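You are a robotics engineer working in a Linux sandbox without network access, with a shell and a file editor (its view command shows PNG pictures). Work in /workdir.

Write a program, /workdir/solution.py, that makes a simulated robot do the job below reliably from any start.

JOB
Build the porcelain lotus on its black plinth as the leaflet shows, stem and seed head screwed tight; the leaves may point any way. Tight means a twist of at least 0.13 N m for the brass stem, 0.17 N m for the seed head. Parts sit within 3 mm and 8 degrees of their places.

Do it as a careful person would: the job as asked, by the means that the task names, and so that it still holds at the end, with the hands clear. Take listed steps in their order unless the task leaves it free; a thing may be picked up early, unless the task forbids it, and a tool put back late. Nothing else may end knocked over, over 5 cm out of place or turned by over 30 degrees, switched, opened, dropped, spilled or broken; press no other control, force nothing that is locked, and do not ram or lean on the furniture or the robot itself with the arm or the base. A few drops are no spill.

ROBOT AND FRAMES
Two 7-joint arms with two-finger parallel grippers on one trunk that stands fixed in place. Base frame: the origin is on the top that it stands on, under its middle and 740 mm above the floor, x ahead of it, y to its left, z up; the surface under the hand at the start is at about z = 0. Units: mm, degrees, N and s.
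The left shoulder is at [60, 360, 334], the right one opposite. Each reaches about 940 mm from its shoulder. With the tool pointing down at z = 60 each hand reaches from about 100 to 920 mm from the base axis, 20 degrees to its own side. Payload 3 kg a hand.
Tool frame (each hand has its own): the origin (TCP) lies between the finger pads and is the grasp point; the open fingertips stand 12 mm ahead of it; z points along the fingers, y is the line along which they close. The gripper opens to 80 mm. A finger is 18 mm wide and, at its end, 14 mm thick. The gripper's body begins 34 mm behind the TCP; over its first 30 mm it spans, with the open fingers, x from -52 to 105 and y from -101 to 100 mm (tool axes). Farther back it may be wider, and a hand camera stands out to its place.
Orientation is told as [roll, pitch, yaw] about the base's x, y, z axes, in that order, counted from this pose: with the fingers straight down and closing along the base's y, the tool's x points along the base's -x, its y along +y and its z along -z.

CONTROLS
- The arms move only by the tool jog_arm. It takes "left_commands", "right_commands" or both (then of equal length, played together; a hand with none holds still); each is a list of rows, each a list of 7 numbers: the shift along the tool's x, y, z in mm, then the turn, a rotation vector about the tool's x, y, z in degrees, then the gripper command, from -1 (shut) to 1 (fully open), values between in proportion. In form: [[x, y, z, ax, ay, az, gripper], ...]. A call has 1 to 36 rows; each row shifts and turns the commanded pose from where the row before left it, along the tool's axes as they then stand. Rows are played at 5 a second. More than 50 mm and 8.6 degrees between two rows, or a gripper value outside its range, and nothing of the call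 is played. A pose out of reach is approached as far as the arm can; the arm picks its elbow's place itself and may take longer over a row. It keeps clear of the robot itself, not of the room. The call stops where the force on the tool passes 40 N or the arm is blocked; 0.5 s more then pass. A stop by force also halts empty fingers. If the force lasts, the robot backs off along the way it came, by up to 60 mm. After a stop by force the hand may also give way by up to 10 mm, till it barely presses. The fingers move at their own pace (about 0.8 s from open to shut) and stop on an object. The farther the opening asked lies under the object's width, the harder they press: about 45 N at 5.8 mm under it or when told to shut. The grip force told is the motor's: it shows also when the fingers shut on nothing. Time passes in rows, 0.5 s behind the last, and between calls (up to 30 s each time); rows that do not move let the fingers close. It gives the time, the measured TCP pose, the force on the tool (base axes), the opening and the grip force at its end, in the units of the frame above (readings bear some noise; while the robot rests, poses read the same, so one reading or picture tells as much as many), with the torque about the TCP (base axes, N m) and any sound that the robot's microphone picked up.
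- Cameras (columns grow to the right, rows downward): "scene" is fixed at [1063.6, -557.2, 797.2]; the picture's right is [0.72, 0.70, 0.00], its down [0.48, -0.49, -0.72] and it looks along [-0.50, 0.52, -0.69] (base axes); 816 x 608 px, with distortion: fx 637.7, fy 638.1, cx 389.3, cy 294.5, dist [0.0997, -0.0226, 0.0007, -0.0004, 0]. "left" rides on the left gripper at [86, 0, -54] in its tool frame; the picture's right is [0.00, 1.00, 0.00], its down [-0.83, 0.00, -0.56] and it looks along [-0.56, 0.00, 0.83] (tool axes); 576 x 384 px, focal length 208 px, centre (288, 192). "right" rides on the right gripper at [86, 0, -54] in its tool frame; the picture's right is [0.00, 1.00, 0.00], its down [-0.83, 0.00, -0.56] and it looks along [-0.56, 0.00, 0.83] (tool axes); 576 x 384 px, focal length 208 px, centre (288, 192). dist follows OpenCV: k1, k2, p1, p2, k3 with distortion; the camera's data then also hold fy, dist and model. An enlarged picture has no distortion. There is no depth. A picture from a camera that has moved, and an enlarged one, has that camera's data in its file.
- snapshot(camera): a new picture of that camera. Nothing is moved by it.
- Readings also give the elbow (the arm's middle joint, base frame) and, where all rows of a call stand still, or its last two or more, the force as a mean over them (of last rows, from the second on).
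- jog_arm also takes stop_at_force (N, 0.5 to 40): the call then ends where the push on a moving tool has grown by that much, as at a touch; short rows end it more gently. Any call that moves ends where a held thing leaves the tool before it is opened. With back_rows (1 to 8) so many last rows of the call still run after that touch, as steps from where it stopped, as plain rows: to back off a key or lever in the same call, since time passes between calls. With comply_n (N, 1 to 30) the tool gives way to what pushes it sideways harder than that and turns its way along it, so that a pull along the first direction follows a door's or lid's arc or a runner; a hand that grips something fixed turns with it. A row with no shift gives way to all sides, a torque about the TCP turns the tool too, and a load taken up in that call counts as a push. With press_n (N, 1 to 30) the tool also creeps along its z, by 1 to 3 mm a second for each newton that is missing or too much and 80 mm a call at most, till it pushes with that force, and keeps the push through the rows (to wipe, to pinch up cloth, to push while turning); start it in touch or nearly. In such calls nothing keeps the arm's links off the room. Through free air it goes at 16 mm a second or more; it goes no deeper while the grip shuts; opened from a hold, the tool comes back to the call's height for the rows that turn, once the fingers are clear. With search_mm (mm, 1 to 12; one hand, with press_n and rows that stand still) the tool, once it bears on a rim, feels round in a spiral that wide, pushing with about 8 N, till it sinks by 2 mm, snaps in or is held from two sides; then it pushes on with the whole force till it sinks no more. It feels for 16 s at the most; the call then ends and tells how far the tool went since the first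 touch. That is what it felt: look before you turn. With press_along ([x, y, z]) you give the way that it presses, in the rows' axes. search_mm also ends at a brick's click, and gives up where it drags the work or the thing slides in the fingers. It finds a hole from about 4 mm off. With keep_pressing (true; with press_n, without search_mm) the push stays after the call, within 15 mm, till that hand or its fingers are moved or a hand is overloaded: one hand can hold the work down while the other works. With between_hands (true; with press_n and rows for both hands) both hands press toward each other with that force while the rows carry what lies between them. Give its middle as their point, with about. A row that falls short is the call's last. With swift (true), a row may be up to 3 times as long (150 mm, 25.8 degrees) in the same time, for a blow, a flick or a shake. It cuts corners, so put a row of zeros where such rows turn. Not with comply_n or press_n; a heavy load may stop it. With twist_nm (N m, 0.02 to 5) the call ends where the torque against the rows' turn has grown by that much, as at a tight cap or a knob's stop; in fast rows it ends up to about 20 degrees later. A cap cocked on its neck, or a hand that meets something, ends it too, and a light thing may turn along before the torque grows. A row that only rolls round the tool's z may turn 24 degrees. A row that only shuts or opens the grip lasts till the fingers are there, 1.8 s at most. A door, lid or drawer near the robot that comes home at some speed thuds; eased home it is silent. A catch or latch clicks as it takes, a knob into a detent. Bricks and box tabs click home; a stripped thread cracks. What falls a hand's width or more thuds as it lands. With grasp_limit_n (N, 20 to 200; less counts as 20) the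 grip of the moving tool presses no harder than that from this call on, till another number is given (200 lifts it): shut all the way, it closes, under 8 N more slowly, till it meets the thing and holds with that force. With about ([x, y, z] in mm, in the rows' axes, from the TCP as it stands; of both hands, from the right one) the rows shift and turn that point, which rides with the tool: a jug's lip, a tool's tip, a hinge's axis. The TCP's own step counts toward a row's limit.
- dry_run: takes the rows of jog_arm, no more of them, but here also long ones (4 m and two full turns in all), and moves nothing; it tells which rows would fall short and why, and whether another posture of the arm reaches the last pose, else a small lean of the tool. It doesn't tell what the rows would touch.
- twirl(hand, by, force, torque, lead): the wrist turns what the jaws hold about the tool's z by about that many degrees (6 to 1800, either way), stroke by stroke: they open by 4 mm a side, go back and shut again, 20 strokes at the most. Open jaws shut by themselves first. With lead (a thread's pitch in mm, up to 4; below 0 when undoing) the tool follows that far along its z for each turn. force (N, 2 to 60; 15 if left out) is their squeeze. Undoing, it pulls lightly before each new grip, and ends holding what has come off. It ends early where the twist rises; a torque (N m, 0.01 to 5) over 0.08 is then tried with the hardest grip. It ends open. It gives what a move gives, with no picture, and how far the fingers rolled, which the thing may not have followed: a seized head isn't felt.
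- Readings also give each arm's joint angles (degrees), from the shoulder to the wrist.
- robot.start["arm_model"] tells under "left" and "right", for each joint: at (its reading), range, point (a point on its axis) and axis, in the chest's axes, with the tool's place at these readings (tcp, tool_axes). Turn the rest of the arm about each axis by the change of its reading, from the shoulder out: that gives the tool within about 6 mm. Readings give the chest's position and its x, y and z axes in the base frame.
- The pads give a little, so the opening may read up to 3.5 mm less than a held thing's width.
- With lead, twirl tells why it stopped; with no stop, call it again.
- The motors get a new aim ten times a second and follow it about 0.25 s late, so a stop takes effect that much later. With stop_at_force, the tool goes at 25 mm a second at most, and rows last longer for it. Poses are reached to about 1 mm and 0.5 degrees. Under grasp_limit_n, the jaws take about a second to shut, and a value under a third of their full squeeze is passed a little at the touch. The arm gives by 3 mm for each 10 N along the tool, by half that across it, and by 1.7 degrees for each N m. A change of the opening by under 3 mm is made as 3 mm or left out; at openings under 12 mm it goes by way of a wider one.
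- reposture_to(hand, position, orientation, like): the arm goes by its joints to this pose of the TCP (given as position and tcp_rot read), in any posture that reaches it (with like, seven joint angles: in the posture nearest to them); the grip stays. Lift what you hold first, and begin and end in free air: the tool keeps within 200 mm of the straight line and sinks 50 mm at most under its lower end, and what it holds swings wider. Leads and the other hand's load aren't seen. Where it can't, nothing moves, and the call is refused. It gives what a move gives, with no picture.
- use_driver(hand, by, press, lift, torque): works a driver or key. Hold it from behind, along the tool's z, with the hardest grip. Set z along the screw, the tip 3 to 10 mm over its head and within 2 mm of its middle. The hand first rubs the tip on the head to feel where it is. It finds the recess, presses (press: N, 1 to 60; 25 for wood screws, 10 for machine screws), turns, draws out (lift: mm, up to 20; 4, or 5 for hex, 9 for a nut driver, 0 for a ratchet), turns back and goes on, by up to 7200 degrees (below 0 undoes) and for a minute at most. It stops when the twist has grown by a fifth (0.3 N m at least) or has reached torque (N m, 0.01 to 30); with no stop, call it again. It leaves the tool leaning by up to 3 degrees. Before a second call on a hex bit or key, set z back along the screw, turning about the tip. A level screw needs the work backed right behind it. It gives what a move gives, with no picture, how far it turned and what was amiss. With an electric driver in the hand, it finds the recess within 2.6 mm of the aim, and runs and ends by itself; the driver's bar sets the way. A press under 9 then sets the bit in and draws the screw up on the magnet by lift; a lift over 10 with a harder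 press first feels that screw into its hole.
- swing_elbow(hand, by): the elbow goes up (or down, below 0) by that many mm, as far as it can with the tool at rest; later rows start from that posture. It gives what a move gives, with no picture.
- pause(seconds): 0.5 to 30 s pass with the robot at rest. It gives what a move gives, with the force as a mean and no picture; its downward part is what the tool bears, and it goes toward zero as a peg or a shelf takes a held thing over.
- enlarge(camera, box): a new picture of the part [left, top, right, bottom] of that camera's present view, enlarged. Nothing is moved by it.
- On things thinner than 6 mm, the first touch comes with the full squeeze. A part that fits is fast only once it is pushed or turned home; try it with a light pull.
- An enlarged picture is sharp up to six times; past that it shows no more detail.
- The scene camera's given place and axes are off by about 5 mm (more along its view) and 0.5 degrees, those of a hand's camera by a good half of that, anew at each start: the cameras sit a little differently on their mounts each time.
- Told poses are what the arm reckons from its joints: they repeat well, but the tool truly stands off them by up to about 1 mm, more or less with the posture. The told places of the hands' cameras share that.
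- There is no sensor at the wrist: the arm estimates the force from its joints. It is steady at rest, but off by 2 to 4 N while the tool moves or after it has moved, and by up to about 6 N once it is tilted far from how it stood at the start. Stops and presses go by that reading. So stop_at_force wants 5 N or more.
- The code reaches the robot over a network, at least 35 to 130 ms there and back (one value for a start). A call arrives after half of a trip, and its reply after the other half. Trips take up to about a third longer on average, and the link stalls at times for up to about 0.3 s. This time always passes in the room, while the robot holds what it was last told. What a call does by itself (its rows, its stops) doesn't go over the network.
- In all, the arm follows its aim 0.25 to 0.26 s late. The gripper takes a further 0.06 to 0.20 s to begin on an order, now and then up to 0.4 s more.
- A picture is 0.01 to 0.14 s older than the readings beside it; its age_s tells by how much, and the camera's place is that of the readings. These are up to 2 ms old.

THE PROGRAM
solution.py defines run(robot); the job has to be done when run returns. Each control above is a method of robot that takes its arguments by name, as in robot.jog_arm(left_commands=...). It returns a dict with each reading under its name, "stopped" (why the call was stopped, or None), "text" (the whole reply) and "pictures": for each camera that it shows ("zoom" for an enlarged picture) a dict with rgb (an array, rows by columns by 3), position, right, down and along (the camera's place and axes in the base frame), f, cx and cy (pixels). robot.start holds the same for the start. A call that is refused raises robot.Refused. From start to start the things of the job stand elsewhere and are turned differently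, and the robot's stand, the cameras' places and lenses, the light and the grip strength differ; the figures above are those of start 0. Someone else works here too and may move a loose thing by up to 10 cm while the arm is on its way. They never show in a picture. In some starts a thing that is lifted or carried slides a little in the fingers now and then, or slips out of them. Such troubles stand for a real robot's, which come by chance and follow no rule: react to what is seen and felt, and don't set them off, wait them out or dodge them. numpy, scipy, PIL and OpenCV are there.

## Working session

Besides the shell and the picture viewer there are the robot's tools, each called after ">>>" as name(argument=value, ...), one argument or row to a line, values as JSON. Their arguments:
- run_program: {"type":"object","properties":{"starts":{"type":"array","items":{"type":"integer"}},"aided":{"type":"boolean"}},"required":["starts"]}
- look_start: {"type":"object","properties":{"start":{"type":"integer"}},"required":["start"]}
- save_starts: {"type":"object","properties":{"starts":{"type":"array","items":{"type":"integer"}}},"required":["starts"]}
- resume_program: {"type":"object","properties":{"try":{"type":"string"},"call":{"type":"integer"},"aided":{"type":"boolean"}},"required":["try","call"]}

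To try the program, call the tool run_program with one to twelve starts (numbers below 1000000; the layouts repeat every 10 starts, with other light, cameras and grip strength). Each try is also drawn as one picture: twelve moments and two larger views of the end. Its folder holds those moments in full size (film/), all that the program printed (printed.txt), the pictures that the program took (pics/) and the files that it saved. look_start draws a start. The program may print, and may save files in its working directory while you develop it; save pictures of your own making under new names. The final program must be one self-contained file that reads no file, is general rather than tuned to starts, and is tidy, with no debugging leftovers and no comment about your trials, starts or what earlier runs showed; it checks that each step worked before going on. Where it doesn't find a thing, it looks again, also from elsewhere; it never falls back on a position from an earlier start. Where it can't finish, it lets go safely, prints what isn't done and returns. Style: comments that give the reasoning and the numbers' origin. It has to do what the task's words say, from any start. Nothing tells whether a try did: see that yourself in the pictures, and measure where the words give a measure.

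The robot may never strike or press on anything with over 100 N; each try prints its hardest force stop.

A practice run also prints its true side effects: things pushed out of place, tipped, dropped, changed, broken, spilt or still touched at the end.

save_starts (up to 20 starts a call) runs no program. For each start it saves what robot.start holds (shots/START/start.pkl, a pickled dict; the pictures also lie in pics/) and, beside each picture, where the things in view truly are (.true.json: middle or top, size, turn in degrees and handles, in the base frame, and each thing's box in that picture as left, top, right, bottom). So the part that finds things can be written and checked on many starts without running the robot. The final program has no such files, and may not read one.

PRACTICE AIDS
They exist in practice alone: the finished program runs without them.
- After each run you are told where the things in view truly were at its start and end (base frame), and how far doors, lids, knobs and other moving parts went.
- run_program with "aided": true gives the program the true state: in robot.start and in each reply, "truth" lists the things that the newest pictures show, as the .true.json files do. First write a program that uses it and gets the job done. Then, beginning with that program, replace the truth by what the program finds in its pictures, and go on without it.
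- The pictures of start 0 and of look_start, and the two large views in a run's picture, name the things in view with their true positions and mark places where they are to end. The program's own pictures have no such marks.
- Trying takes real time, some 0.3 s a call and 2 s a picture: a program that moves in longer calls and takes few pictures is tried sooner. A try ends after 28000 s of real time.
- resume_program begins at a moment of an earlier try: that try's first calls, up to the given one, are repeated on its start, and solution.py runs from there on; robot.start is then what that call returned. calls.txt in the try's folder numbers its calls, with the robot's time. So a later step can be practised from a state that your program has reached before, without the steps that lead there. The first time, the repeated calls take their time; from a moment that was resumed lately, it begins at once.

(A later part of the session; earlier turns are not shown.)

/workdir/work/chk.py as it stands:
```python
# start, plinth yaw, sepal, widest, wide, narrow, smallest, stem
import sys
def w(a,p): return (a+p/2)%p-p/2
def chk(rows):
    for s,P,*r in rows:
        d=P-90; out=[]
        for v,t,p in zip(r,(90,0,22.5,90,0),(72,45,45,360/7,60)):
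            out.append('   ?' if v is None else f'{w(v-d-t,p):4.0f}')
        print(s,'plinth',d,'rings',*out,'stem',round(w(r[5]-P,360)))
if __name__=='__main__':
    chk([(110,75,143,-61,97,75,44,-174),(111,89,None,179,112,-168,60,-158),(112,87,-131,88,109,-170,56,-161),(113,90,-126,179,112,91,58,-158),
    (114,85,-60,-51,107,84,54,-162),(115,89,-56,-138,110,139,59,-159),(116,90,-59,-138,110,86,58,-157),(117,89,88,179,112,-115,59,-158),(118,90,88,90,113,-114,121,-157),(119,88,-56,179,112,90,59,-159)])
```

>>> run_program(
  starts=[220,221,222,223,224,225,226,227,228,229,230,233],
)

```text
start 220: the program ran to its end; ended at 825 s after 648 calls; force stops 0; side effects: none; picture: runs/039_start220/film.png
truly, at the start (base frame, mm): lotus plinth middle [470.0, -10.0, 21.0], turned 90.0 degrees; stem bead middle [699.0, -288.0, 9.0], turned -77.0 degrees; large lotus leaf middle [611.0, -337.0, 17.0], turned -93.0 degrees; stem bead middle [488.0, -414.0, 19.0], turned -119.0 degrees; small lotus leaf middle [516.0, -329.0, 17.0], turned -87.0 degrees; stem bead middle [495.0, -228.0, 19.0], turned 89.0 degrees; sepal ring middle [395.0, -415.0, 16.0], turned -170.0 degrees; widest petal ring middle [371.0, 353.0, 32.0], turned -42.0 degrees; wide petal ring middle [620.0, 231.0, 30.0], turned 99.0 degrees; narrow petal ring middle [590.0, 387.0, 26.0], turned 85.0 degrees; smallest petal ring middle [500.0, 213.0, 22.0], turned 89.0 degrees; brass stem middle [400.0, -236.0, 101.0], turned 179.0 degrees; seed head middle [405.0, 214.0, 23.0], turned 179.0 degrees; stem board middle [498.0, -308.0, 10.0], turned 89.0 degrees; petal board middle [521.0, 288.0, 5.0], turned 89.0 degrees; lotus leaflet middle [179.0, 12.0, 133.0], turned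 88.0 degrees
truly, at the end (base frame, mm): lotus plinth middle [470.0, -10.0, 21.0], turned 90.0 degrees; stem bead middle [469.0, -10.0, 119.0], turned -51.0 degrees; large lotus leaf middle [517.0, -13.0, 71.0], turned -4.0 degrees; stem bead middle [470.0, -10.0, 87.0], turned -107.0 degrees; small lotus leaf middle [505.0, -12.0, 103.0], turned -2.0 degrees; stem bead middle [470.0, -9.0, 55.0], turned 89.0 degrees; sepal ring middle [466.0, -9.0, 134.0], turned 159.0 degrees; widest petal ring middle [470.0, -10.0, 162.0], turned -45.0 degrees; wide petal ring middle [470.0, -10.0, 175.0], turned 113.0 degrees; narrow petal ring middle [469.0, -7.0, 186.0], turned 90.0 degrees; smallest petal ring middle [469.0, -9.0, 197.0], turned 61.0 degrees; brass stem middle [470.0, -10.0, 121.0], turned -158.0 degrees; seed head middle [470.0, -10.0, 213.0], turned -158.0 degrees; petal board middle [521.0, 288.0, 5.0], turned 89.0 degrees; stem board middle [498.0, -308.0, 10.0], turned 89.0 degrees

start 221: the program ran to its end; ended at 925 s after 750 calls; force stops 1, the hardest at 40 N; side effects: none; picture: runs/039_start221/film.png
truly, at the start (base frame, mm): lotus plinth middle [470.0, -10.0, 21.0], turned 90.0 degrees; stem bead middle [620.0, -220.0, 19.0], turned 90.0 degrees; large lotus leaf middle [609.0, -326.0, 17.0], turned -92.0 degrees; stem bead middle [432.0, -355.0, 19.0], turned 125.0 degrees; small lotus leaf middle [513.0, -320.0, 17.0], turned -86.0 degrees; stem bead middle [490.0, -220.0, 19.0], turned 90.0 degrees; sepal ring middle [382.0, -416.0, 16.0], turned 93.0 degrees; widest petal ring middle [397.0, 389.0, 32.0], turned 162.0 degrees; wide petal ring middle [611.0, 232.0, 30.0], turned 96.0 degrees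; narrow petal ring middle [593.0, 393.0, 26.0], turned -163.0 degrees; smallest petal ring middle [490.0, 220.0, 22.0], turned 86.0 degrees; brass stem middle [395.0, -230.0, 101.0], turned 180.0 degrees; seed head middle [395.0, 226.0, 23.0], turned 176.0 degrees; stem board middle [495.0, -300.0, 10.0], turned 90.0 degrees; petal board middle [515.0, 293.0, 5.0], turned 86.0 degrees
truly, at the end (base frame, mm): lotus plinth middle [469.0, -10.0, 21.0], turned 89.0 degrees; stem bead middle [468.0, -10.0, 119.0], turned 87.0 degrees; large lotus leaf middle [516.0, -13.0, 71.0], turned -5.0 degrees; stem bead middle [469.0, -10.0, 87.0], turned 128.0 degrees; small lotus leaf middle [504.0, -12.0, 103.0], turned -2.0 degrees; stem bead middle [469.0, -10.0, 55.0], turned 82.0 degrees; sepal ring middle [468.0, -7.0, 134.0], turned 90.0 degrees; widest petal ring middle [468.0, -10.0, 162.0], turned 180.0 degrees; wide petal ring middle [468.0, -10.0, 175.0], turned 112.0 degrees; narrow petal ring middle [467.0, -10.0, 186.0], turned -169.0 degrees; smallest petal ring middle [468.0, -9.0, 197.0], turned 59.0 degrees; brass stem middle [469.0, -10.0, 121.0], turned -158.0 degrees; seed head middle [469.0, -10.0, 213.0], turned -162.0 degrees; petal board middle [515.0, 293.0, 5.0], turned 86.0 degrees; stem board middle [495.0, -300.0, 10.0], turned 90.0 degrees
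the small leaf is no longer where it was
the small leaf slipped out
the left hand did not get through: stopped in row 4 (right hand): the force on the tool passed its limit at 40 N (the readings are from after the stop); the commanded pose is now the measured one

start 222: the program ran to its end; ended at 870 s after 662 calls; force stops 0; side effects: none; picture: runs/039_start222/film.png
truly, at the start (base frame, mm): lotus plinth middle [470.0, 40.0, 21.0], turned 90.0 degrees; stem bead middle [620.0, -170.0, 19.0], turned 90.0 degrees; large lotus leaf middle [608.0, -277.0, 17.0], turned -92.0 degrees; stem bead middle [555.0, -170.0, 19.0], turned 90.0 degrees; small lotus leaf middle [512.0, -271.0, 17.0], turned -86.0 degrees; stem bead middle [490.0, -170.0, 19.0], turned 90.0 degrees; sepal ring middle [412.0, -348.0, 16.0], turned -122.0 degrees; widest petal ring middle [400.0, 386.0, 32.0], turned 79.0 degrees; wide petal ring middle [601.0, 289.0, 30.0], turned 99.0 degrees; narrow petal ring middle [631.0, 412.0, 26.0], turned -168.0 degrees; smallest petal ring middle [481.0, 271.0, 22.0], turned 89.0 degrees; brass stem middle [395.0, -180.0, 101.0], turned 180.0 degrees; seed head middle [386.0, 273.0, 23.0], turned 179.0 degrees; petal board middle [502.0, 346.0, 5.0], turned 89.0 degrees; stem board middle [495.0, -250.0, 10.0], turned 90.0 degrees; lotus leaflet middle [190.0, 40.0, 133.0], turned 90.0 degrees
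truly, at the end (base frame, mm): lotus plinth middle [470.0, 38.0, 21.0], turned 89.0 degrees; stem bead middle [470.0, 38.0, 119.0], turned 87.0 degrees; large lotus leaf middle [518.0, 33.0, 71.0], turned -6.0 degrees; stem bead middle [471.0, 38.0, 87.0], turned 76.0 degrees; small lotus leaf middle [506.0, 36.0, 103.0], turned -5.0 degrees; stem bead middle [471.0, 37.0, 55.0], turned 89.0 degrees; sepal ring middle [468.0, 36.0, 134.0], turned -127.0 degrees; widest petal ring middle [470.0, 38.0, 162.0], turned 90.0 degrees; wide petal ring middle [470.0, 38.0, 175.0], turned 112.0 degrees; narrow petal ring middle [468.0, 38.0, 186.0], turned -168.0 degrees; smallest petal ring middle [470.0, 39.0, 197.0], turned 59.0 degrees; brass stem middle [470.0, 38.0, 121.0], turned -158.0 degrees; seed head middle [471.0, 38.0, 213.0], turned -158.0 degrees; petal board middle [502.0, 346.0, 5.0], turned 89.0 degrees; stem board middle [495.0, -250.0, 10.0], turned 90.0 degrees
the bead is no longer where it was

start 223: the program ran to its end; ended at 865 s after 662 calls; force stops 0; side effects: none; picture: runs/039_start223/film.png
truly, at the start (base frame, mm): lotus plinth middle [470.0, -10.0, 21.0], turned 90.0 degrees; stem bead middle [620.0, -220.0, 19.0], turned 90.0 degrees; large lotus leaf middle [609.0, -326.0, 17.0], turned -92.0 degrees; stem bead middle [587.0, -439.0, 9.0], turned 1.0 degrees; small lotus leaf middle [513.0, -320.0, 17.0], turned -86.0 degrees; stem bead middle [490.0, -220.0, 19.0], turned 90.0 degrees; sepal ring middle [408.0, -397.0, 16.0], turned -92.0 degrees; widest petal ring middle [380.0, 388.0, 32.0], turned -177.0 degrees; wide petal ring middle [595.0, 225.0, 30.0], turned 100.0 degrees; narrow petal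 ring middle [568.0, 432.0, 17.0], turned 72.0 degrees; smallest petal ring middle [475.0, 205.0, 22.0], turned 90.0 degrees; brass stem middle [395.0, -230.0, 101.0], turned 180.0 degrees; seed head middle [544.0, 342.0, 23.0], turned 116.0 degrees; stem board middle [495.0, -300.0, 10.0], turned 90.0 degrees; petal board middle [495.0, 280.0, 5.0], turned 90.0 degrees
truly, at the end (base frame, mm): lotus plinth middle [470.0, -10.0, 21.0], turned 90.0 degrees; stem bead middle [470.0, -10.0, 87.0], turned 86.0 degrees; large lotus leaf middle [517.0, -13.0, 71.0], turned -3.0 degrees; stem bead middle [469.0, -10.0, 119.0], turned 155.0 degrees; small lotus leaf middle [505.0, -12.0, 103.0], turned -4.0 degrees; stem bead middle [470.0, -10.0, 55.0], turned 91.0 degrees; sepal ring middle [467.0, -12.0, 134.0], turned -126.0 degrees; widest petal ring middle [470.0, -10.0, 162.0], turned 178.0 degrees; wide petal ring middle [470.0, -10.0, 175.0], turned 111.0 degrees; narrow petal ring middle [470.0, -8.0, 186.0], turned 90.0 degrees; smallest petal ring middle [470.0, -10.0, 197.0], turned 60.0 degrees; brass stem middle [470.0, -10.0, 121.0], turned -157.0 degrees; seed head middle [470.0, -10.0, 213.0], turned 139.0 degrees; stem board middle [495.0, -300.0, 10.0], turned 90.0 degrees; petal board middle [495.0, 279.0, 5.0], turned 90.0 degrees
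the small leaf is no longer where it was

start 224: the program ran to its end; ended at 811 s after 648 calls; force stops 0; side effects: none; picture: runs/039_start224/film.png
truly, at the start (base frame, mm): lotus plinth middle [470.0, -10.0, 21.0], turned 90.0 degrees; stem bead middle [620.0, -220.0, 19.0], turned 90.0 degrees; large lotus leaf middle [609.0, -326.0, 17.0], turned -92.0 degrees; stem bead middle [555.0, -220.0, 19.0], turned 90.0 degrees; small lotus leaf middle [513.0, -320.0, 17.0], turned -86.0 degrees; stem bead middle [490.0, -220.0, 19.0], turned 90.0 degrees; sepal ring middle [425.0, -383.0, 16.0], turned -69.0 degrees; widest petal ring middle [400.0, 373.0, 32.0], turned -63.0 degrees; wide petal ring middle [615.0, 249.0, 30.0], turned 103.0 degrees; narrow petal ring middle [544.0, 456.0, 16.0], turned 98.0 degrees; smallest petal ring middle [496.0, 223.0, 22.0], turned 93.0 degrees; brass stem middle [395.0, -230.0, 101.0], turned 180.0 degrees; seed head middle [402.0, 219.0, 23.0], turned -177.0 degrees; petal board middle [513.0, 299.0, 5.0], turned 93.0 degrees; stem board middle [495.0, -300.0, 10.0], turned 90.0 degrees
truly, at the end (base frame, mm): lotus plinth middle [469.0, -10.0, 21.0], turned 89.0 degrees; stem bead middle [469.0, -10.0, 119.0], turned 90.0 degrees; large lotus leaf middle [516.0, -13.0, 71.0], turned -4.0 degrees; stem bead middle [470.0, -10.0, 87.0], turned 84.0 degrees; small lotus leaf middle [505.0, -12.0, 103.0], turned -2.0 degrees; stem bead middle [470.0, -11.0, 55.0], turned 102.0 degrees; sepal ring middle [470.0, -12.0, 134.0], turned -55.0 degrees; widest petal ring middle [469.0, -10.0, 162.0], turned -47.0 degrees; wide petal ring middle [469.0, -11.0, 175.0], turned 112.0 degrees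; narrow petal ring middle [469.0, -8.0, 186.0], turned 90.0 degrees; smallest petal ring middle [469.0, -10.0, 197.0], turned 61.0 degrees; brass stem middle [469.0, -10.0, 121.0], turned -158.0 degrees; seed head middle [469.0, -10.0, 213.0], turned -154.0 degrees; petal board middle [513.0, 299.0, 5.0], turned 93.0 degrees; stem board middle [495.0, -300.0, 10.0], turned 90.0 degrees
the wide ring is no longer where it was

start 225: the program ran to its end; ended at 839 s after 628 calls; force stops 0; side effects: none; picture: runs/039_start225/film.png
truly, at the start (base frame, mm): lotus plinth middle [470.0, -10.0, 21.0], turned 90.0 degrees; stem bead middle [620.0, -411.0, 19.0], turned -144.0 degrees; large lotus leaf middle [609.0, -326.0, 17.0], turned -92.0 degrees; stem bead middle [555.0, -220.0, 19.0], turned 90.0 degrees; small lotus leaf middle [513.0, -320.0, 17.0], turned -86.0 degrees; stem bead middle [490.0, -220.0, 19.0], turned 90.0 degrees; sepal ring middle [423.0, -416.0, 16.0], turned -57.0 degrees; widest petal ring middle [392.0, 345.0, 32.0], turned -157.0 degrees; wide petal ring middle [615.0, 238.0, 30.0], turned 101.0 degrees; narrow petal ring middle [598.0, 389.0, 26.0], turned 158.0 degrees; smallest petal ring middle [495.0, 217.0, 22.0], turned 91.0 degrees; brass stem middle [395.0, -230.0, 101.0], turned 180.0 degrees; seed head middle [400.0, 215.0, 23.0], turned -179.0 degrees; petal board middle [514.0, 292.0, 5.0], turned 91.0 degrees; stem board middle [495.0, -300.0, 10.0], turned 90.0 degrees; lotus leaflet middle [190.0, -10.0, 133.0], turned 90.0 degrees
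truly, at the end (base frame, mm): lotus plinth middle [470.0, -10.0, 21.0], turned 90.0 degrees; stem bead middle [470.0, -10.0, 87.0], turned -150.0 degrees; large lotus leaf middle [517.0, -13.0, 71.0], turned -4.0 degrees; small lotus leaf middle [505.0, -12.0, 103.0], turned -2.0 degrees; stem bead middle [471.0, -10.0, 55.0], turned 88.0 degrees; sepal ring middle [471.0, -12.0, 134.0], turned -55.0 degrees; widest petal ring middle [470.0, -10.0, 162.0], turned -180.0 degrees; wide petal ring middle [470.0, -10.0, 175.0], turned 113.0 degrees; narrow petal ring middle [468.0, -9.0, 186.0], turned 141.0 degrees; smallest petal ring middle [470.0, -10.0, 197.0], turned 61.0 degrees; brass stem middle [470.0, -10.0, 121.0], turned -157.0 degrees; seed head middle [470.0, -10.0, 213.0], turned -156.0 degrees; petal board middle [514.0, 292.0, 5.0], turned 91.0 degrees; stem board middle [495.0, -300.0, 10.0], turned 90.0 degrees

start 226: the program ran to its end; ended at 864 s after 660 calls; force stops 0; side effects: none; picture: runs/039_start226/film.png
truly, at the start (base frame, mm): lotus plinth middle [470.0, 40.0, 21.0], turned 90.0 degrees; stem bead middle [620.0, -170.0, 19.0], turned 90.0 degrees; large lotus leaf middle [609.0, -276.0, 17.0], turned -92.0 degrees; stem bead middle [555.0, -170.0, 19.0], turned 90.0 degrees; small lotus leaf middle [513.0, -270.0, 17.0], turned -86.0 degrees; stem bead middle [490.0, -170.0, 19.0], turned 90.0 degrees; sepal ring middle [401.0, -350.0, 16.0], turned -57.0 degrees; widest petal ring middle [351.0, 420.0, 29.0], turned -151.0 degrees; wide petal ring middle [624.0, 299.0, 30.0], turned 101.0 degrees; narrow petal ring middle [617.0, 430.0, 26.0], turned 79.0 degrees; smallest petal ring middle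 [504.0, 277.0, 22.0], turned 91.0 degrees; brass stem middle [395.0, -180.0, 101.0], turned 180.0 degrees; seed head middle [409.0, 276.0, 23.0], turned -179.0 degrees; stem board middle [495.0, -250.0, 10.0], turned 90.0 degrees; petal board middle [523.0, 353.0, 5.0], turned 91.0 degrees; lotus leaflet middle [172.0, 56.0, 133.0], turned 89.0 degrees
truly, at the end (base frame, mm): lotus plinth middle [469.0, 40.0, 21.0], turned 90.0 degrees; stem bead middle [469.0, 40.0, 87.0], turned 84.0 degrees; large lotus leaf middle [517.0, 38.0, 71.0], turned -4.0 degrees; small lotus leaf middle [505.0, 38.0, 103.0], turned -5.0 degrees; stem bead middle [470.0, 40.0, 55.0], turned 95.0 degrees; sepal ring middle [470.0, 38.0, 134.0], turned -56.0 degrees; widest petal ring middle [469.0, 40.0, 162.0], turned -138.0 degrees; wide petal ring middle [469.0, 40.0, 175.0], turned 109.0 degrees; narrow petal ring middle [469.0, 43.0, 186.0], turned 86.0 degrees; smallest petal ring middle [469.0, 41.0, 197.0], turned 58.0 degrees; brass stem middle [469.0, 40.0, 121.0], turned -158.0 degrees; seed head middle [469.0, 40.0, 213.0], turned -156.0 degrees; petal board middle [523.0, 353.0, 5.0], turned 91.0 degrees; stem board middle [495.0, -250.0, 10.0], turned 90.0 degrees
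the wide ring slipped out

start 227: the program ran to its end; ended at 1156 s after 785 calls; force stops 0; side effects: none; picture: runs/039_start227/film.png
truly, at the start (base frame, mm): lotus plinth middle [470.0, -10.0, 21.0], turned 90.0 degrees; stem bead middle [403.0, -445.0, 9.0], turned -5.0 degrees; large lotus leaf middle [609.0, -326.0, 17.0], turned -92.0 degrees; stem bead middle [471.0, -406.0, 19.0], turned -91.0 degrees; small lotus leaf middle [513.0, -320.0, 17.0], turned -86.0 degrees; stem bead middle [490.0, -220.0, 19.0], turned 90.0 degrees; sepal ring middle [405.0, -342.0, 16.0], turned 90.0 degrees; widest petal ring middle [417.0, 433.0, 24.0], turned 164.0 degrees; wide petal ring middle [595.0, 225.0, 30.0], turned 100.0 degrees; narrow petal ring middle [595.0, 366.0, 26.0], turned -59.0 degrees; smallest petal ring middle [419.0, 299.0, 22.0], turned 99.0 degrees; brass stem middle [395.0, -230.0, 101.0], turned 180.0 degrees; seed head middle [346.0, 299.0, 23.0], turned 57.0 degrees; stem board middle [495.0, -300.0, 10.0], turned 90.0 degrees; petal board middle [495.0, 280.0, 5.0], turned 90.0 degrees; lotus leaflet middle [190.0, -10.0, 133.0], turned 90.0 degrees
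truly, at the end (base frame, mm): lotus plinth middle [470.0, -10.0, 21.0], turned 90.0 degrees; stem bead middle [403.0, -445.0, 9.0], turned -5.0 degrees; large lotus leaf middle [608.0, -326.0, 17.0], turned -92.0 degrees; stem bead middle [471.0, -406.0, 19.0], turned -91.0 degrees; small lotus leaf middle [513.0, -320.0, 17.0], turned -86.0 degrees; stem bead middle [490.0, -220.0, 19.0], turned 90.0 degrees; sepal ring middle [405.0, -342.0, 16.0], turned 90.0 degrees; widest petal ring middle [417.0, 433.0, 24.0], turned 164.0 degrees; wide petal ring middle [595.0, 225.0, 30.0], turned 100.0 degrees; narrow petal ring middle [595.0, 366.0, 26.0], turned -59.0 degrees; smallest petal ring middle [419.0, 299.0, 22.0], turned 99.0 degrees; brass stem middle [373.0, -239.0, 100.0], turned -178.0 degrees; seed head middle [346.0, 299.0, 23.0], turned 57.0 degrees; stem board middle [495.0, -300.0, 10.0], turned 90.0 degrees; petal board middle [495.0, 280.0, 5.0], turned 90.0 degrees
the stem slipped out
no stem is to be seen
no stem is to be seen
no stem is to be seen
no stem is to be seen
no stem is to be seen
no stem is to be seen
no stem is to be seen
Stopped: the stem could not be brought to its place
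Not done: stem, bead, large leaf, bead, small leaf, bead, sepal ring, widest ring, wide ring, narrow ring, smallest ring, seed head

start 228: the program ran to its end; ended at 1033 s after 806 calls; force stops 0; side effects: none; picture: runs/039_start228/film.png
truly, at the start (base frame, mm): lotus plinth middle [470.0, -10.0, 21.0], turned 90.0 degrees; stem bead middle [672.0, -370.0, 9.0], turned -10.0 degrees; large lotus leaf middle [609.0, -326.0, 17.0], turned -92.0 degrees; stem bead middle [555.0, -220.0, 19.0], turned 90.0 degrees; small lotus leaf middle [513.0, -320.0, 17.0], turned -86.0 degrees; stem bead middle [424.0, -434.0, 9.0], turned 176.0 degrees; sepal ring middle [405.0, -342.0, 16.0], turned 90.0 degrees; widest petal ring middle [424.0, 381.0, 32.0], turned 98.0 degrees; wide petal ring middle [610.0, 236.0, 30.0], turned 102.0 degrees; narrow petal ring middle [659.0, 382.0, 26.0], turned -119.0 degrees; smallest petal ring middle [560.0, 367.0, 22.0], turned -171.0 degrees; brass stem middle [395.0, -230.0, 101.0], turned 180.0 degrees; seed head middle [215.0, 303.0, 13.0], turned -70.0 degrees; petal board middle [508.0, 288.0, 5.0], turned 92.0 degrees; stem board middle [495.0, -300.0, 10.0], turned 90.0 degrees; lotus leaflet middle [190.0, -10.0, 133.0], turned 90.0 degrees
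truly, at the end (base frame, mm): lotus plinth middle [469.0, -8.0, 21.0], turned 89.0 degrees; stem bead middle [468.0, -8.0, 119.0], turned 146.0 degrees; large lotus leaf middle [516.0, -11.0, 71.0], turned -4.0 degrees; stem bead middle [469.0, -8.0, 87.0], turned 88.0 degrees; small lotus leaf middle [504.0, -10.0, 103.0], turned -3.0 degrees; stem bead middle [470.0, -8.0, 55.0], turned 97.0 degrees; sepal ring middle [468.0, -5.0, 134.0], turned 87.0 degrees; widest petal ring middle [469.0, -9.0, 162.0], turned 89.0 degrees; wide petal ring middle [469.0, -8.0, 175.0], turned 111.0 degrees; narrow petal ring middle [468.0, -10.0, 186.0], turned -118.0 degrees; smallest petal ring middle [469.0, -8.0, 197.0], turned -121.0 degrees; brass stem middle [469.0, -8.0, 121.0], turned -159.0 degrees; seed head middle [469.0, -8.0, 213.0], turned -49.0 degrees; petal board middle [508.0, 288.0, 5.0], turned 92.0 degrees; stem board middle [495.0, -300.0, 10.0], turned 90.0 degrees
the bead lay awkwardly
the bead is no longer where it was
the bead lay awkwardly

start 229: the program ran to its end; ended at 816 s after 625 calls; force stops 0; side effects: none; picture: runs/039_start229/film.png
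truly, at the start (base frame, mm): lotus plinth middle [470.0, -10.0, 21.0], turned 90.0 degrees; stem bead middle [699.0, -323.0, 9.0], turned -72.0 degrees; large lotus leaf middle [609.0, -326.0, 17.0], turned -92.0 degrees; stem bead middle [555.0, -220.0, 19.0], turned 90.0 degrees; small lotus leaf middle [513.0, -320.0, 17.0], turned -86.0 degrees; stem bead middle [521.0, -402.0, 19.0], turned -126.0 degrees; sepal ring middle [410.0, -404.0, 16.0], turned -56.0 degrees; widest petal ring middle [374.0, 336.0, 32.0], turned -167.0 degrees; wide petal ring middle [595.0, 225.0, 30.0], turned 100.0 degrees; narrow petal ring middle [607.0, 361.0, 26.0], turned 111.0 degrees; smallest petal ring middle [475.0, 205.0, 22.0], turned 90.0 degrees; brass stem middle [395.0, -230.0, 101.0], turned 180.0 degrees; seed head middle [380.0, 205.0, 23.0], turned -180.0 degrees; stem board middle [495.0, -300.0, 10.0], turned 90.0 degrees; petal board middle [495.0, 280.0, 5.0], turned 90.0 degrees; lotus leaflet middle [186.0, -5.0, 133.0], turned 90.0 degrees
truly, at the end (base frame, mm): lotus plinth middle [470.0, -10.0, 21.0], turned 90.0 degrees; large lotus leaf middle [517.0, -12.0, 71.0], turned -4.0 degrees; stem bead middle [470.0, -10.0, 87.0], turned 84.0 degrees; small lotus leaf middle [505.0, -12.0, 103.0], turned -3.0 degrees; stem bead middle [471.0, -10.0, 55.0], turned -87.0 degrees; sepal ring middle [470.0, -12.0, 134.0], turned -55.0 degrees; widest petal ring middle [469.0, -10.0, 162.0], turned -180.0 degrees; wide petal ring middle [469.0, -10.0, 175.0], turned 113.0 degrees; narrow petal ring middle [469.0, -8.0, 186.0], turned 91.0 degrees; smallest petal ring middle [469.0, -10.0, 197.0], turned 61.0 degrees; brass stem middle [470.0, -10.0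, 121.0], turned -157.0 degrees; seed head middle [470.0, -10.0, 213.0], turned -157.0 degrees; stem board middle [495.0, -300.0, 10.0], turned 90.0 degrees; petal board middle [495.0, 280.0, 5.0], turned 90.0 degrees

start 230: the program ran to its end; ended at 763 s after 616 calls; force stops 0; side effects: none; picture: runs/039_start230/film.png
truly, at the start (base frame, mm): lotus plinth middle [470.0, -10.0, 21.0], turned 90.0 degrees; stem bead middle [699.0, -288.0, 9.0], turned -77.0 degrees; large lotus leaf middle [611.0, -338.0, 17.0], turned -93.0 degrees; stem bead middle [488.0, -414.0, 19.0], turned -119.0 degrees; small lotus leaf middle [515.0, -329.0, 17.0], turned -87.0 degrees; stem bead middle [495.0, -228.0, 19.0], turned 89.0 degrees; sepal ring middle [395.0, -416.0, 16.0], turned -170.0 degrees; widest petal ring middle [371.0, 353.0, 32.0], turned -42.0 degrees; wide petal ring middle [620.0, 231.0, 30.0], turned 99.0 degrees; narrow petal ring middle [590.0, 387.0, 26.0], turned 85.0 degrees; smallest petal ring middle [500.0, 213.0, 22.0], turned 89.0 degrees; brass stem middle [400.0, -236.0, 101.0], turned 179.0 degrees; seed head middle [405.0, 214.0, 23.0], turned 179.0 degrees; stem board middle [498.0, -308.0, 10.0], turned 89.0 degrees; petal board middle [521.0, 287.0, 5.0], turned 89.0 degrees; lotus leaflet middle [179.0, 12.0, 133.0], turned 88.0 degrees
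truly, at the end (base frame, mm): lotus plinth middle [470.0, -10.0, 21.0], turned 90.0 degrees; stem bead middle [469.0, -10.0, 119.0], turned -49.0 degrees; large lotus leaf middle [517.0, -13.0, 71.0], turned -4.0 degrees; stem bead middle [470.0, -10.0, 87.0], turned -109.0 degrees; small lotus leaf middle [505.0, -11.0, 103.0], turned -3.0 degrees; stem bead middle [471.0, -10.0, 55.0], turned 98.0 degrees; sepal ring middle [466.0, -9.0, 134.0], turned 159.0 degrees; widest petal ring middle [469.0, -10.0, 162.0], turned -47.0 degrees; wide petal ring middle [469.0, -10.0, 175.0], turned 111.0 degrees; narrow petal ring middle [469.0, -8.0, 186.0], turned 88.0 degrees; smallest petal ring middle [469.0, -9.0, 197.0], turned 59.0 degrees; brass stem middle [470.0, -10.0, 121.0], turned -158.0 degrees; seed head middle [470.0, -10.0, 213.0], turned -158.0 degrees; petal board middle [521.0, 287.0, 5.0], turned 89.0 degrees; stem board middle [498.0, -308.0, 10.0], turned 89.0 degrees

start 233: the program ran to its end; ended at 841 s after 643 calls; force stops 0; side effects: none; picture: runs/039_start233/film.png
truly, at the start (base frame, mm): lotus plinth middle [470.0, -10.0, 21.0], turned 90.0 degrees; stem bead middle [620.0, -220.0, 19.0], turned 90.0 degrees; large lotus leaf middle [608.0, -327.0, 17.0], turned -92.0 degrees; stem bead middle [587.0, -439.0, 9.0], turned 1.0 degrees; small lotus leaf middle [512.0, -321.0, 17.0], turned -86.0 degrees; stem bead middle [490.0, -220.0, 19.0], turned 90.0 degrees; sepal ring middle [408.0, -397.0, 16.0], turned -92.0 degrees; widest petal ring middle [380.0, 388.0, 32.0], turned -177.0 degrees; wide petal ring middle [595.0, 225.0, 30.0], turned 100.0 degrees; narrow petal ring middle [569.0,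 432.0, 17.0], turned 72.0 degrees; smallest petal ring middle [475.0, 205.0, 22.0], turned 90.0 degrees; brass stem middle [395.0, -230.0, 101.0], turned 180.0 degrees; seed head middle [544.0, 342.0, 23.0], turned 116.0 degrees; petal board middle [495.0, 280.0, 5.0], turned 90.0 degrees; stem board middle [495.0, -300.0, 10.0], turned 90.0 degrees
truly, at the end (base frame, mm): lotus plinth middle [470.0, -10.0, 21.0], turned 89.0 degrees; stem bead middle [470.0, -10.0, 87.0], turned 83.0 degrees; large lotus leaf middle [517.0, -14.0, 71.0], turned -5.0 degrees; stem bead middle [469.0, -10.0, 119.0], turned 128.0 degrees; small lotus leaf middle [505.0, -13.0, 103.0], turned -6.0 degrees; stem bead middle [471.0, -10.0, 55.0], turned 92.0 degrees; sepal ring middle [471.0, -13.0, 134.0], turned -55.0 degrees; widest petal ring middle [470.0, -10.0, 162.0], turned 178.0 degrees; wide petal ring middle [470.0, -10.0, 175.0], turned 111.0 degrees; narrow petal ring middle [470.0, -8.0, 186.0], turned 86.0 degrees; smallest petal ring middle [469.0, -10.0, 197.0], turned 58.0 degrees; brass stem middle [470.0, -10.0, 121.0], turned -158.0 degrees; seed head middle [470.0, -10.0, 213.0], turned 139.0 degrees; stem board middle [495.0, -300.0, 10.0], turned 90.0 degrees; petal board middle [495.0, 280.0, 5.0], turned 90.0 degrees
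```

```bash
cd /workdir/work; python3 - <<'E'
from chk import chk
chk([(220,90,159,-45,113,90,61,-158),(221,89,90,180,112,-169,59,-158),(222,89,-127,90,112,-168,59,-158),(223,90,-126,178,111,90,60,-157),(224,89,-55,-47,112,90,61,-158),(225,90,-55,-180,113,141,61,-157),(226,90,-56,-138,109,86,58,-158),(228,89,87,89,111,-118,-121,-159),(229,90,-55,-180,113,91,61,-157),(230,90,159,-47,111,88,59,-158),(233,89,-55,178,111,86,58,-158)])
E
ls ../runs/039_start227/pics | head -40; cat showp.py; head -40 ../runs/039_start227/calls.txt | tr '\n' ';'
```

```text
220 plinth 0 rings   -3    0    0    0    1 stem 112
221 plinth -1 rings    1    1    0   -1    0 stem 113
222 plinth -1 rings    0    1    0    0    0 stem 113
223 plinth 0 rings    0   -2   -2    0    0 stem 113
224 plinth -1 rings    0   -1    0    1    2 stem 113
225 plinth 0 rings   -1    0    0   -0    1 stem 113
226 plinth 0 rings   -2   -3   -4   -4   -2 stem 112
228 plinth -1 rings   -2    0   -0   -1    0 stem 112
229 plinth 0 rings   -1    0    0    1    1 stem 113
230 plinth 0 rings   -3   -2   -2   -2   -1 stem 112
233 plinth -1 rings    0   -1   -0   -3   -1 stem 113
000_left.json
000_left.png
000_right.json
000_right.png
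000_scene.json
000_scene.png
002_zoom.json
002_zoom.png
004_zoom.json
004_zoom.png
005_right.json
005_right.png
006_left.json
006_left.png
008_zoom.json
008_zoom.png
010_zoom.json
010_zoom.png
013_zoom.json
013_zoom.png
018_zoom.json
018_zoom.png
029_zoom.json
029_zoom.png
032_zoom.json
032_zoom.png
035_right.json
035_right.png
036_left.json
036_left.png
037_zoom.json
037_zoom.png
040_zoom.json
040_zoom.png
042_zoom.json
042_zoom.png
044_zoom.json
044_zoom.png
047_zoom.json
047_zoom.png
import sys,glob,cv2,numpy as np
run,s=sys.argv[1],sys.argv[2]; ns=sys.argv[3:]
ims=[]
for n in ns:
    f=glob.glob(f'/workdir/runs/{run}_start{s}/pics/{int(n):03d}_*.png')[0]
    im=cv2.imread(f); im=cv2.resize(im,(330,220),interpolation=cv2.INTER_AREA)
    cv2.putText(im,n,(3,14),0,0.5,(0,255,255),1); ims.append(im)
while len(ims)%5: ims.append(np.zeros_like(ims[0]))
cv2.imwrite('a.png',np.vstack([np.hstack(ims[i:i+5]) for i in range(0,len(ims),5)]))
1 1.6 s jog_arm;2 2.0 s enlarge;3 3.6 s jog_arm;4 4.1 s enlarge;5 4.8 s snapshot;6 5.2 s snapshot;7 5.8 s enlarge;8 10.0 s jog_arm;9 10.4 s enlarge;10 11.8 s jog_arm;11 12.3 s enlarge;12 13.6 s dry_run;13 14.7 s jog_arm;14 15.9 s jog_arm;15 16.3 s enlarge;16 17.3 s jog_arm;17 19.1 s jog_arm;18 19.9 s jog_arm;19 21.0 s jog_arm;20 22.0 s jog_arm;21 23.2 s jog_arm;22 25.1 s jog_arm;23 26.6 s jog_arm;24 27.1 s enlarge;25 28.9 s jog_arm;26 30.4 s jog_arm;27 30.9 s enlarge;28 32.8 s jog_arm;29 33.3 s snapshot;30 33.8 s snapshot;31 34.3 s enlarge;32 38.3 s jog_arm;33 38.8 s enlarge;34 40.2 s jog_arm;35 40.6 s enlarge;36 43.2 s jog_arm;37 43.7 s enlarge;38 45.1 s jog_arm;39 45.6 s enlarge;40 48.2 s jog_arm;
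```

View /workdir/runs/039_start227/film.png

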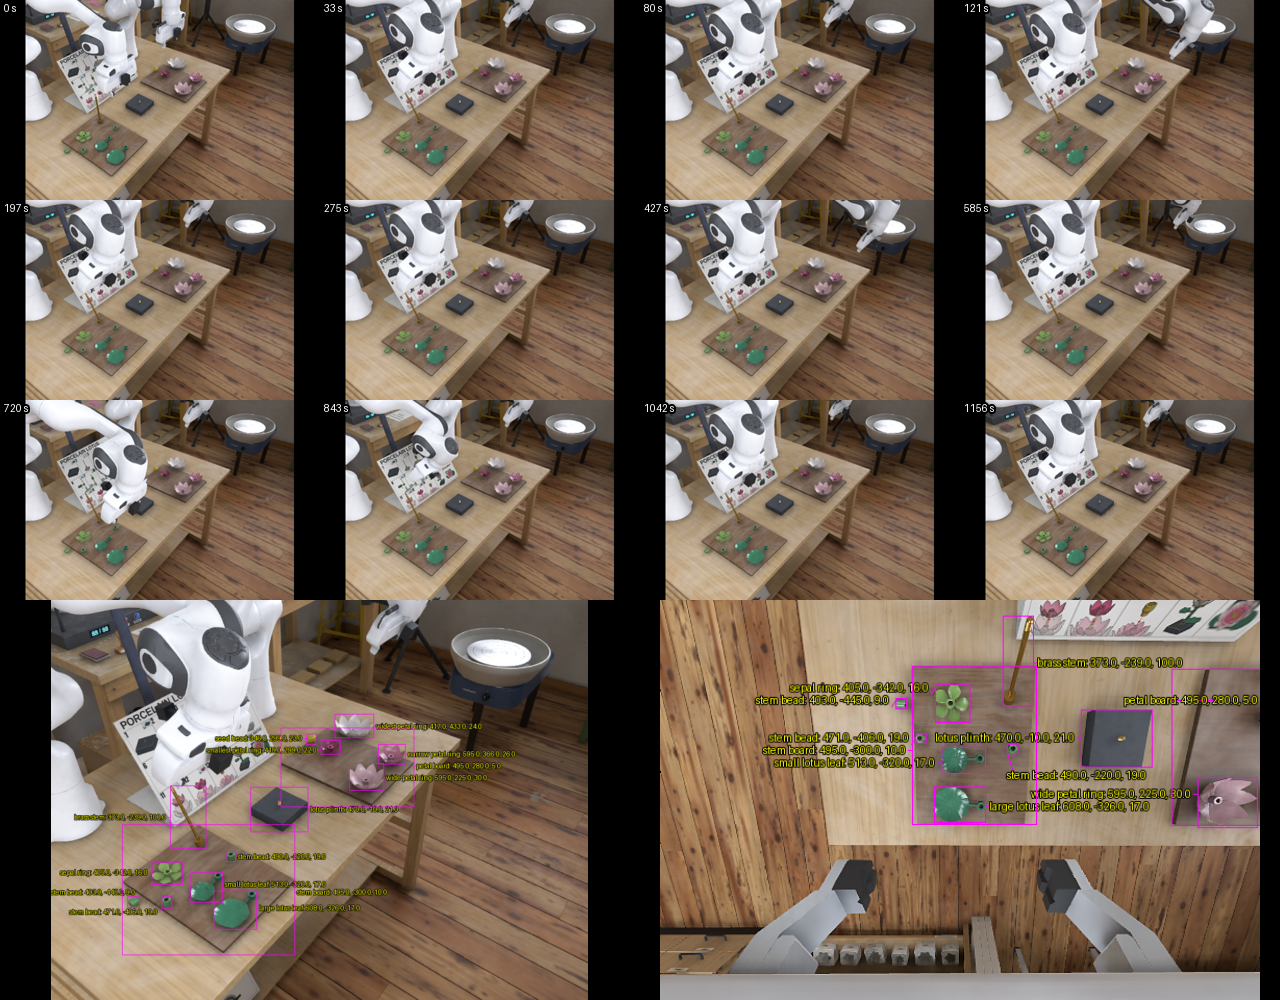

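```bash
cd /workdir/work; ls ../runs/039_start227/pics/*.png | sed 's/.*\///' | head -24 | tr '\n' ' '; python3 showp.py 039 227 10 13 18 29 32 35 40 42 44 47; sed -n 14,30p ../runs/039_start227/calls.txt | tr '\n' ';'; grep -o "RESTS\|first_guesses" -c src/parts.py; cat src/vision.py | sed -n 1,162p
```

```text
000_left.png 000_right.png 000_scene.png 002_zoom.png 004_zoom.png 005_right.png 006_left.png 008_zoom.png 010_zoom.png 013_zoom.png 018_zoom.png 029_zoom.png 032_zoom.png 035_right.png 036_left.png 037_zoom.png 040_zoom.png 042_zoom.png 044_zoom.png 047_zoom.png 049_zoom.png 052_zoom.png 056_right.png 058_left.png 14 15.9 s jog_arm;15 16.3 s enlarge;16 17.3 s jog_arm;17 19.1 s jog_arm;18 19.9 s jog_arm;19 21.0 s jog_arm;20 22.0 s jog_arm;21 23.2 s jog_arm;22 25.1 s jog_arm;23 26.6 s jog_arm;24 27.1 s enlarge;25 28.9 s jog_arm;26 30.4 s jog_arm;27 30.9 s enlarge;28 32.8 s jog_arm;29 33.3 s snapshot;30 33.8 s snapshot;5


# ---------------------------------------------------------------- pictures and edge fitting

class View:
    """One picture of a hand camera, its told place corrected by the camera's mount error."""

    def __init__(self, picture, mount):
        axes = np.column_stack([picture['right'], picture['down'], picture['along']])
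        self.eye = np.array(picture['position'], float) + axes @ mount[:3]
        self.axes = axes @ turn(mount[3:], 1)
        self.f, self.centre = picture['f'], np.array([picture['cx'], picture['cy']]) - 0.5
        self.rgb = np.float32(picture['rgb'])
        self.even = cv2.GaussianBlur(self.rgb, (0, 0), 1.0) / (np.median(self.rgb) + 30)
        self.fields = {}

    def project(self, points):
        q = (points - self.eye) @ self.axes
        return self.centre + self.f * q[..., :2] / np.maximum(q[..., 2:], 1.0)

    def onto(self, pixels, z):
        """Where the rays through these pixels meet the height z."""
        flat = (np.asarray(pixels, float) - self.centre) / self.f
        rays = flat @ self.axes[:, :2].T + self.axes[:, 2]
        return self.eye + rays * (np.asarray(z, float) - self.eye[2])[..., None] / rays[..., 2:]

    def pixels_per_mm(self, point):
        return self.f / max((point - self.eye) @ self.axes[:, 2], 1.0)

    def inside(self, pixels):
        return np.all((pixels > 1) & (pixels < np.array(self.rgb.shape[1::-1]) - 2), axis=-1)

    def sample(self, image, pixels):
        flat = np.float32(pixels).reshape(-1, pixels.shape[-2], 2)
        values = cv2.remap(image, flat, None, cv2.INTER_LINEAR, borderMode=cv2.BORDER_REPLICATE)
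        return values.reshape(pixels.shape[:-1] + image.shape[2:])

    def edge_field(self, blur):
        """Products of the colour gradient (xx, xy, yy), scaled so that a step reads the same
        at any blur."""
        if blur not in self.fields:
            soft = cv2.GaussianBlur(self.even, (0, 0), blur)
            gx, gy = (cv2.Sobel(soft, cv2.CV_32F, *d) * np.hypot(blur, 1.5) / 3.2 for d in ((1, 0), (0, 1)))
            self.fields[blur] = np.dstack([(a * b).sum(2) for a, b in ((gx, gx), (gx, gy), (gy, gy))])
        return self.fields[blur]


# A shape is an array with one row for each edge point: place, tangent, the normals of the two
# faces that meet there, and a radius. A row with a radius lies on the part's axis and stands
# for the outline of a cylinder, which depends on where it is seen from.

def curve(points, face_a=0.0, face_b=0.0, radius=0.0):
    rows = np.zeros((len(points), 13))
    tangents = np.gradient(points, axis=0)
    rows[:, :3], rows[:, 3:6] = points, tangents / np.linalg.norm(tangents, axis=1, keepdims=True)
    rows[:, 6:9], rows[:, 9:12], rows[:, 12] = face_a, face_b, radius
    return rows


def line(a, b, count, *more):
    return curve(np.linspace(a, b, count + 2, dtype=float)[1:-1], *more)


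def circle(radius, z, cap=1, side=0, count=24, x=0.0, y=0.0):
    """A rim, seen if its cap (facing up, or down for -1) or its side is."""
    angles = np.arange(-1, count + 1) * 2 * np.pi / count
    out = np.column_stack([np.cos(angles), np.sin(angles), 0 * angles])
    return curve(out * radius + [x, y, z], cap * UP, side * out + cap * UP * (side == 0))[1:-1]


def flanks(radius, low, high, count):
    return np.vstack([line(low * UP, high * UP, count, 0, 0, r) for r in (radius, -radius)])


def trace(shape, view, places, turns):
    """Pixels, unit normals and visibility of the shape's points, for many poses at once."""
    sight = np.einsum('nji,nj->ni', turns, view.eye - places)[:, None] - shape[:, :3]
    across = np.stack([-sight[..., 1], sight[..., 0], 0 * sight[..., 0]], -1)
    local = shape[:, :3] + shape[:, 12:] * across / (np.linalg.norm(across, axis=-1, keepdims=True) + 1e-9)
    points = places[:, None] + local @ turns.transpose(0, 2, 1)
    pixels = view.project(points)
    along = view.project(points + shape[:, 3:6] @ turns.transpose(0, 2, 1)) - pixels
    normals = along[..., ::-1] * [1, -1] / (np.linalg.norm(along, axis=-1, keepdims=True) + 1e-9)
    facing = np.maximum((sight * shape[:, 6:9]).sum(-1), (sight * shape[:, 9:12]).sum(-1)) >= 0
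    return pixels, normals, facing


def scores(shape, views, places, turns, slack):
    """For each pose, the share of its edge points that have an edge within about `slack` mm."""
    total = 0.0
    for view in views:
        pixels, n, facing = trace(shape, view, places, turns)
        blur = round(max(0.6 * slack * view.pixels_per_mm(places[0]), 1.0))
        xx, xy, yy = np.moveaxis(view.sample(view.edge_field(blur), pixels), -1, 0)
        across = xx * n[..., 0] ** 2 + 2 * xy * n[..., 0] * n[..., 1] + yy * n[..., 1] ** 2
        step = np.sqrt(np.maximum(across - 2 * (xx + yy - across), 0))     # only edges that run our way
        total += (step / (step + 0.12) * facing * view.inside(pixels)).sum(1) / facing.sum(1)
    return total / len(views)


def nearest_edges(view, pixels, normals, reach):
    """Offset along each normal (pixels) to the best edge within reach, and its weight."""
    offsets = np.arange(-np.ceil(reach) - 2, np.ceil(reach) + 3)
    strips = view.sample(view.even, pixels[:, None] + offsets[:, None] * normals[:, None])
    slope = np.linalg.norm(strips[:, 2:] - strips[:, :-2], axis=2)
    before, middle, after = slope[:, :-2], slope[:, 1:-1], slope[:, 2:]
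    merit = middle * ((middle >= before) & (middle >= after)) * np.exp(-(offsets[2:-2] / reach) ** 2)
    best = np.arange(len(pixels)), merit.argmax(1)
    peak = 0.5 * (after - before)[best] / ((2 * middle - before - after)[best] + 1e-6)
    return offsets[2:-2][best[1]] + np.clip(peak, -0.5, 0.5), (merit[best] / (merit[best] + 0.08)) ** 2


def descend(traces, count, stiffness, reaches):
    """Robust Gauss-Newton fit of `count` parameters to the nearest edges. traces(x) gives, for
    rows x of parameters, (view, pixels per mm, pixels, normals, visibility) of each view."""
    x = np.zeros(count)
    for reach in reaches:
        matrix, vector = np.diag(stiffness * np.ones(count)), -stiffness * x
        for view, scale, pixels, normals, facing in traces(x + np.vstack([0 * x, 0.1 * np.eye(count)])):
            offsets, weights = nearest_edges(view, pixels[0], normals[0], max(reach * scale, 2.0))
            offsets = offsets / scale
            weights *= facing[0] * view.inside(pixels[0]) / (1 + (2.5 * offsets / reach) ** 2)
            slopes = ((pixels[1:] - pixels[0]) * normals[0]).sum(-1) / (0.1 * scale)
            matrix, vector = matrix + (slopes * weights) @ slopes.T, vector + slopes @ (weights * offsets)
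        x = x + np.linalg.solve(matrix, vector)
    return x


def refine(shape, views, place, axes, shifts, spins=(), reaches=(2, 2, 1.5, 1, 1, 0.6, 0.6)):
    """Fits a pose, letting it shift along `shifts` and turn about `spins` (base frame)."""
    shifts, spins = np.reshape(shifts, (-1, 3)), np.reshape(spins, (-1, 3))

    def poses(x):
        return place + x[:, :len(shifts)] @ shifts, turn(x[:, len(shifts):] @ spins, 1) @ axes

    def traces(x):
        return [(view, view.pixels_per_mm(place), *trace(shape, view, *poses(x))) for view in views]

    places, turns = poses(descend(traces, len(shifts) + len(spins), 1e-3, reaches)[None])
    return places[0], turns[0]


def pad_edges(opening):
    """Edges of the black finger pads (tool frame) that a hand camera sees: the tip, the two
    seams with the white finger, and the far lower edge."""
    edges = [([8.75, 2, 8.5], [8.75, 8.7, 8.5], 8), ([8.75, 9.75, 7.5], [8.75, 9.75, -7], 12),
             ([6.7, 7.45, -8], [-7.7, 7.45, -8], 10), ([-8.75, 2, -6.75], [-8.75, 6.4, -6.75], 6)]
    return np.vstack([line(*((np.array([a, b]) + [0, opening / 2, 0]) * [1, side, 1]), count)
                      for a, b, count in edges for side in (1, -1)])


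def mount_error(picture, tool_place, tool_axes, opening):
    """How far the camera truly sits from its told place (shift, turn; its own axes), from where
    its picture shows the pads. Only the roll of the turn can be told from them."""
    view, shape = View(picture, np.zeros(6)), pad_edges(opening)
    shifts = grid(steps(9, 1), steps(9, 1), steps(15, 1.5)) @ view.axes.T
    place, axes = best_pose(shape, [view], tool_place + shifts, tool_axes[None], 0.9)
    place, axes = refine(shape, [view], place, axes, np.eye(3), view.axes[:, 2], (1.5, 1, 1, 0.5, 0.5))
    back = tool_axes @ axes.T
    eye = tool_place + back @ (view.eye - place)
    error = np.r_[(eye - view.eye) @ view.axes, Rotation.from_matrix(back).as_rotvec(degrees=True) @ view.axes]
    return error, scores(shape, [view], place[None], axes[None], 0.2)[0]
```

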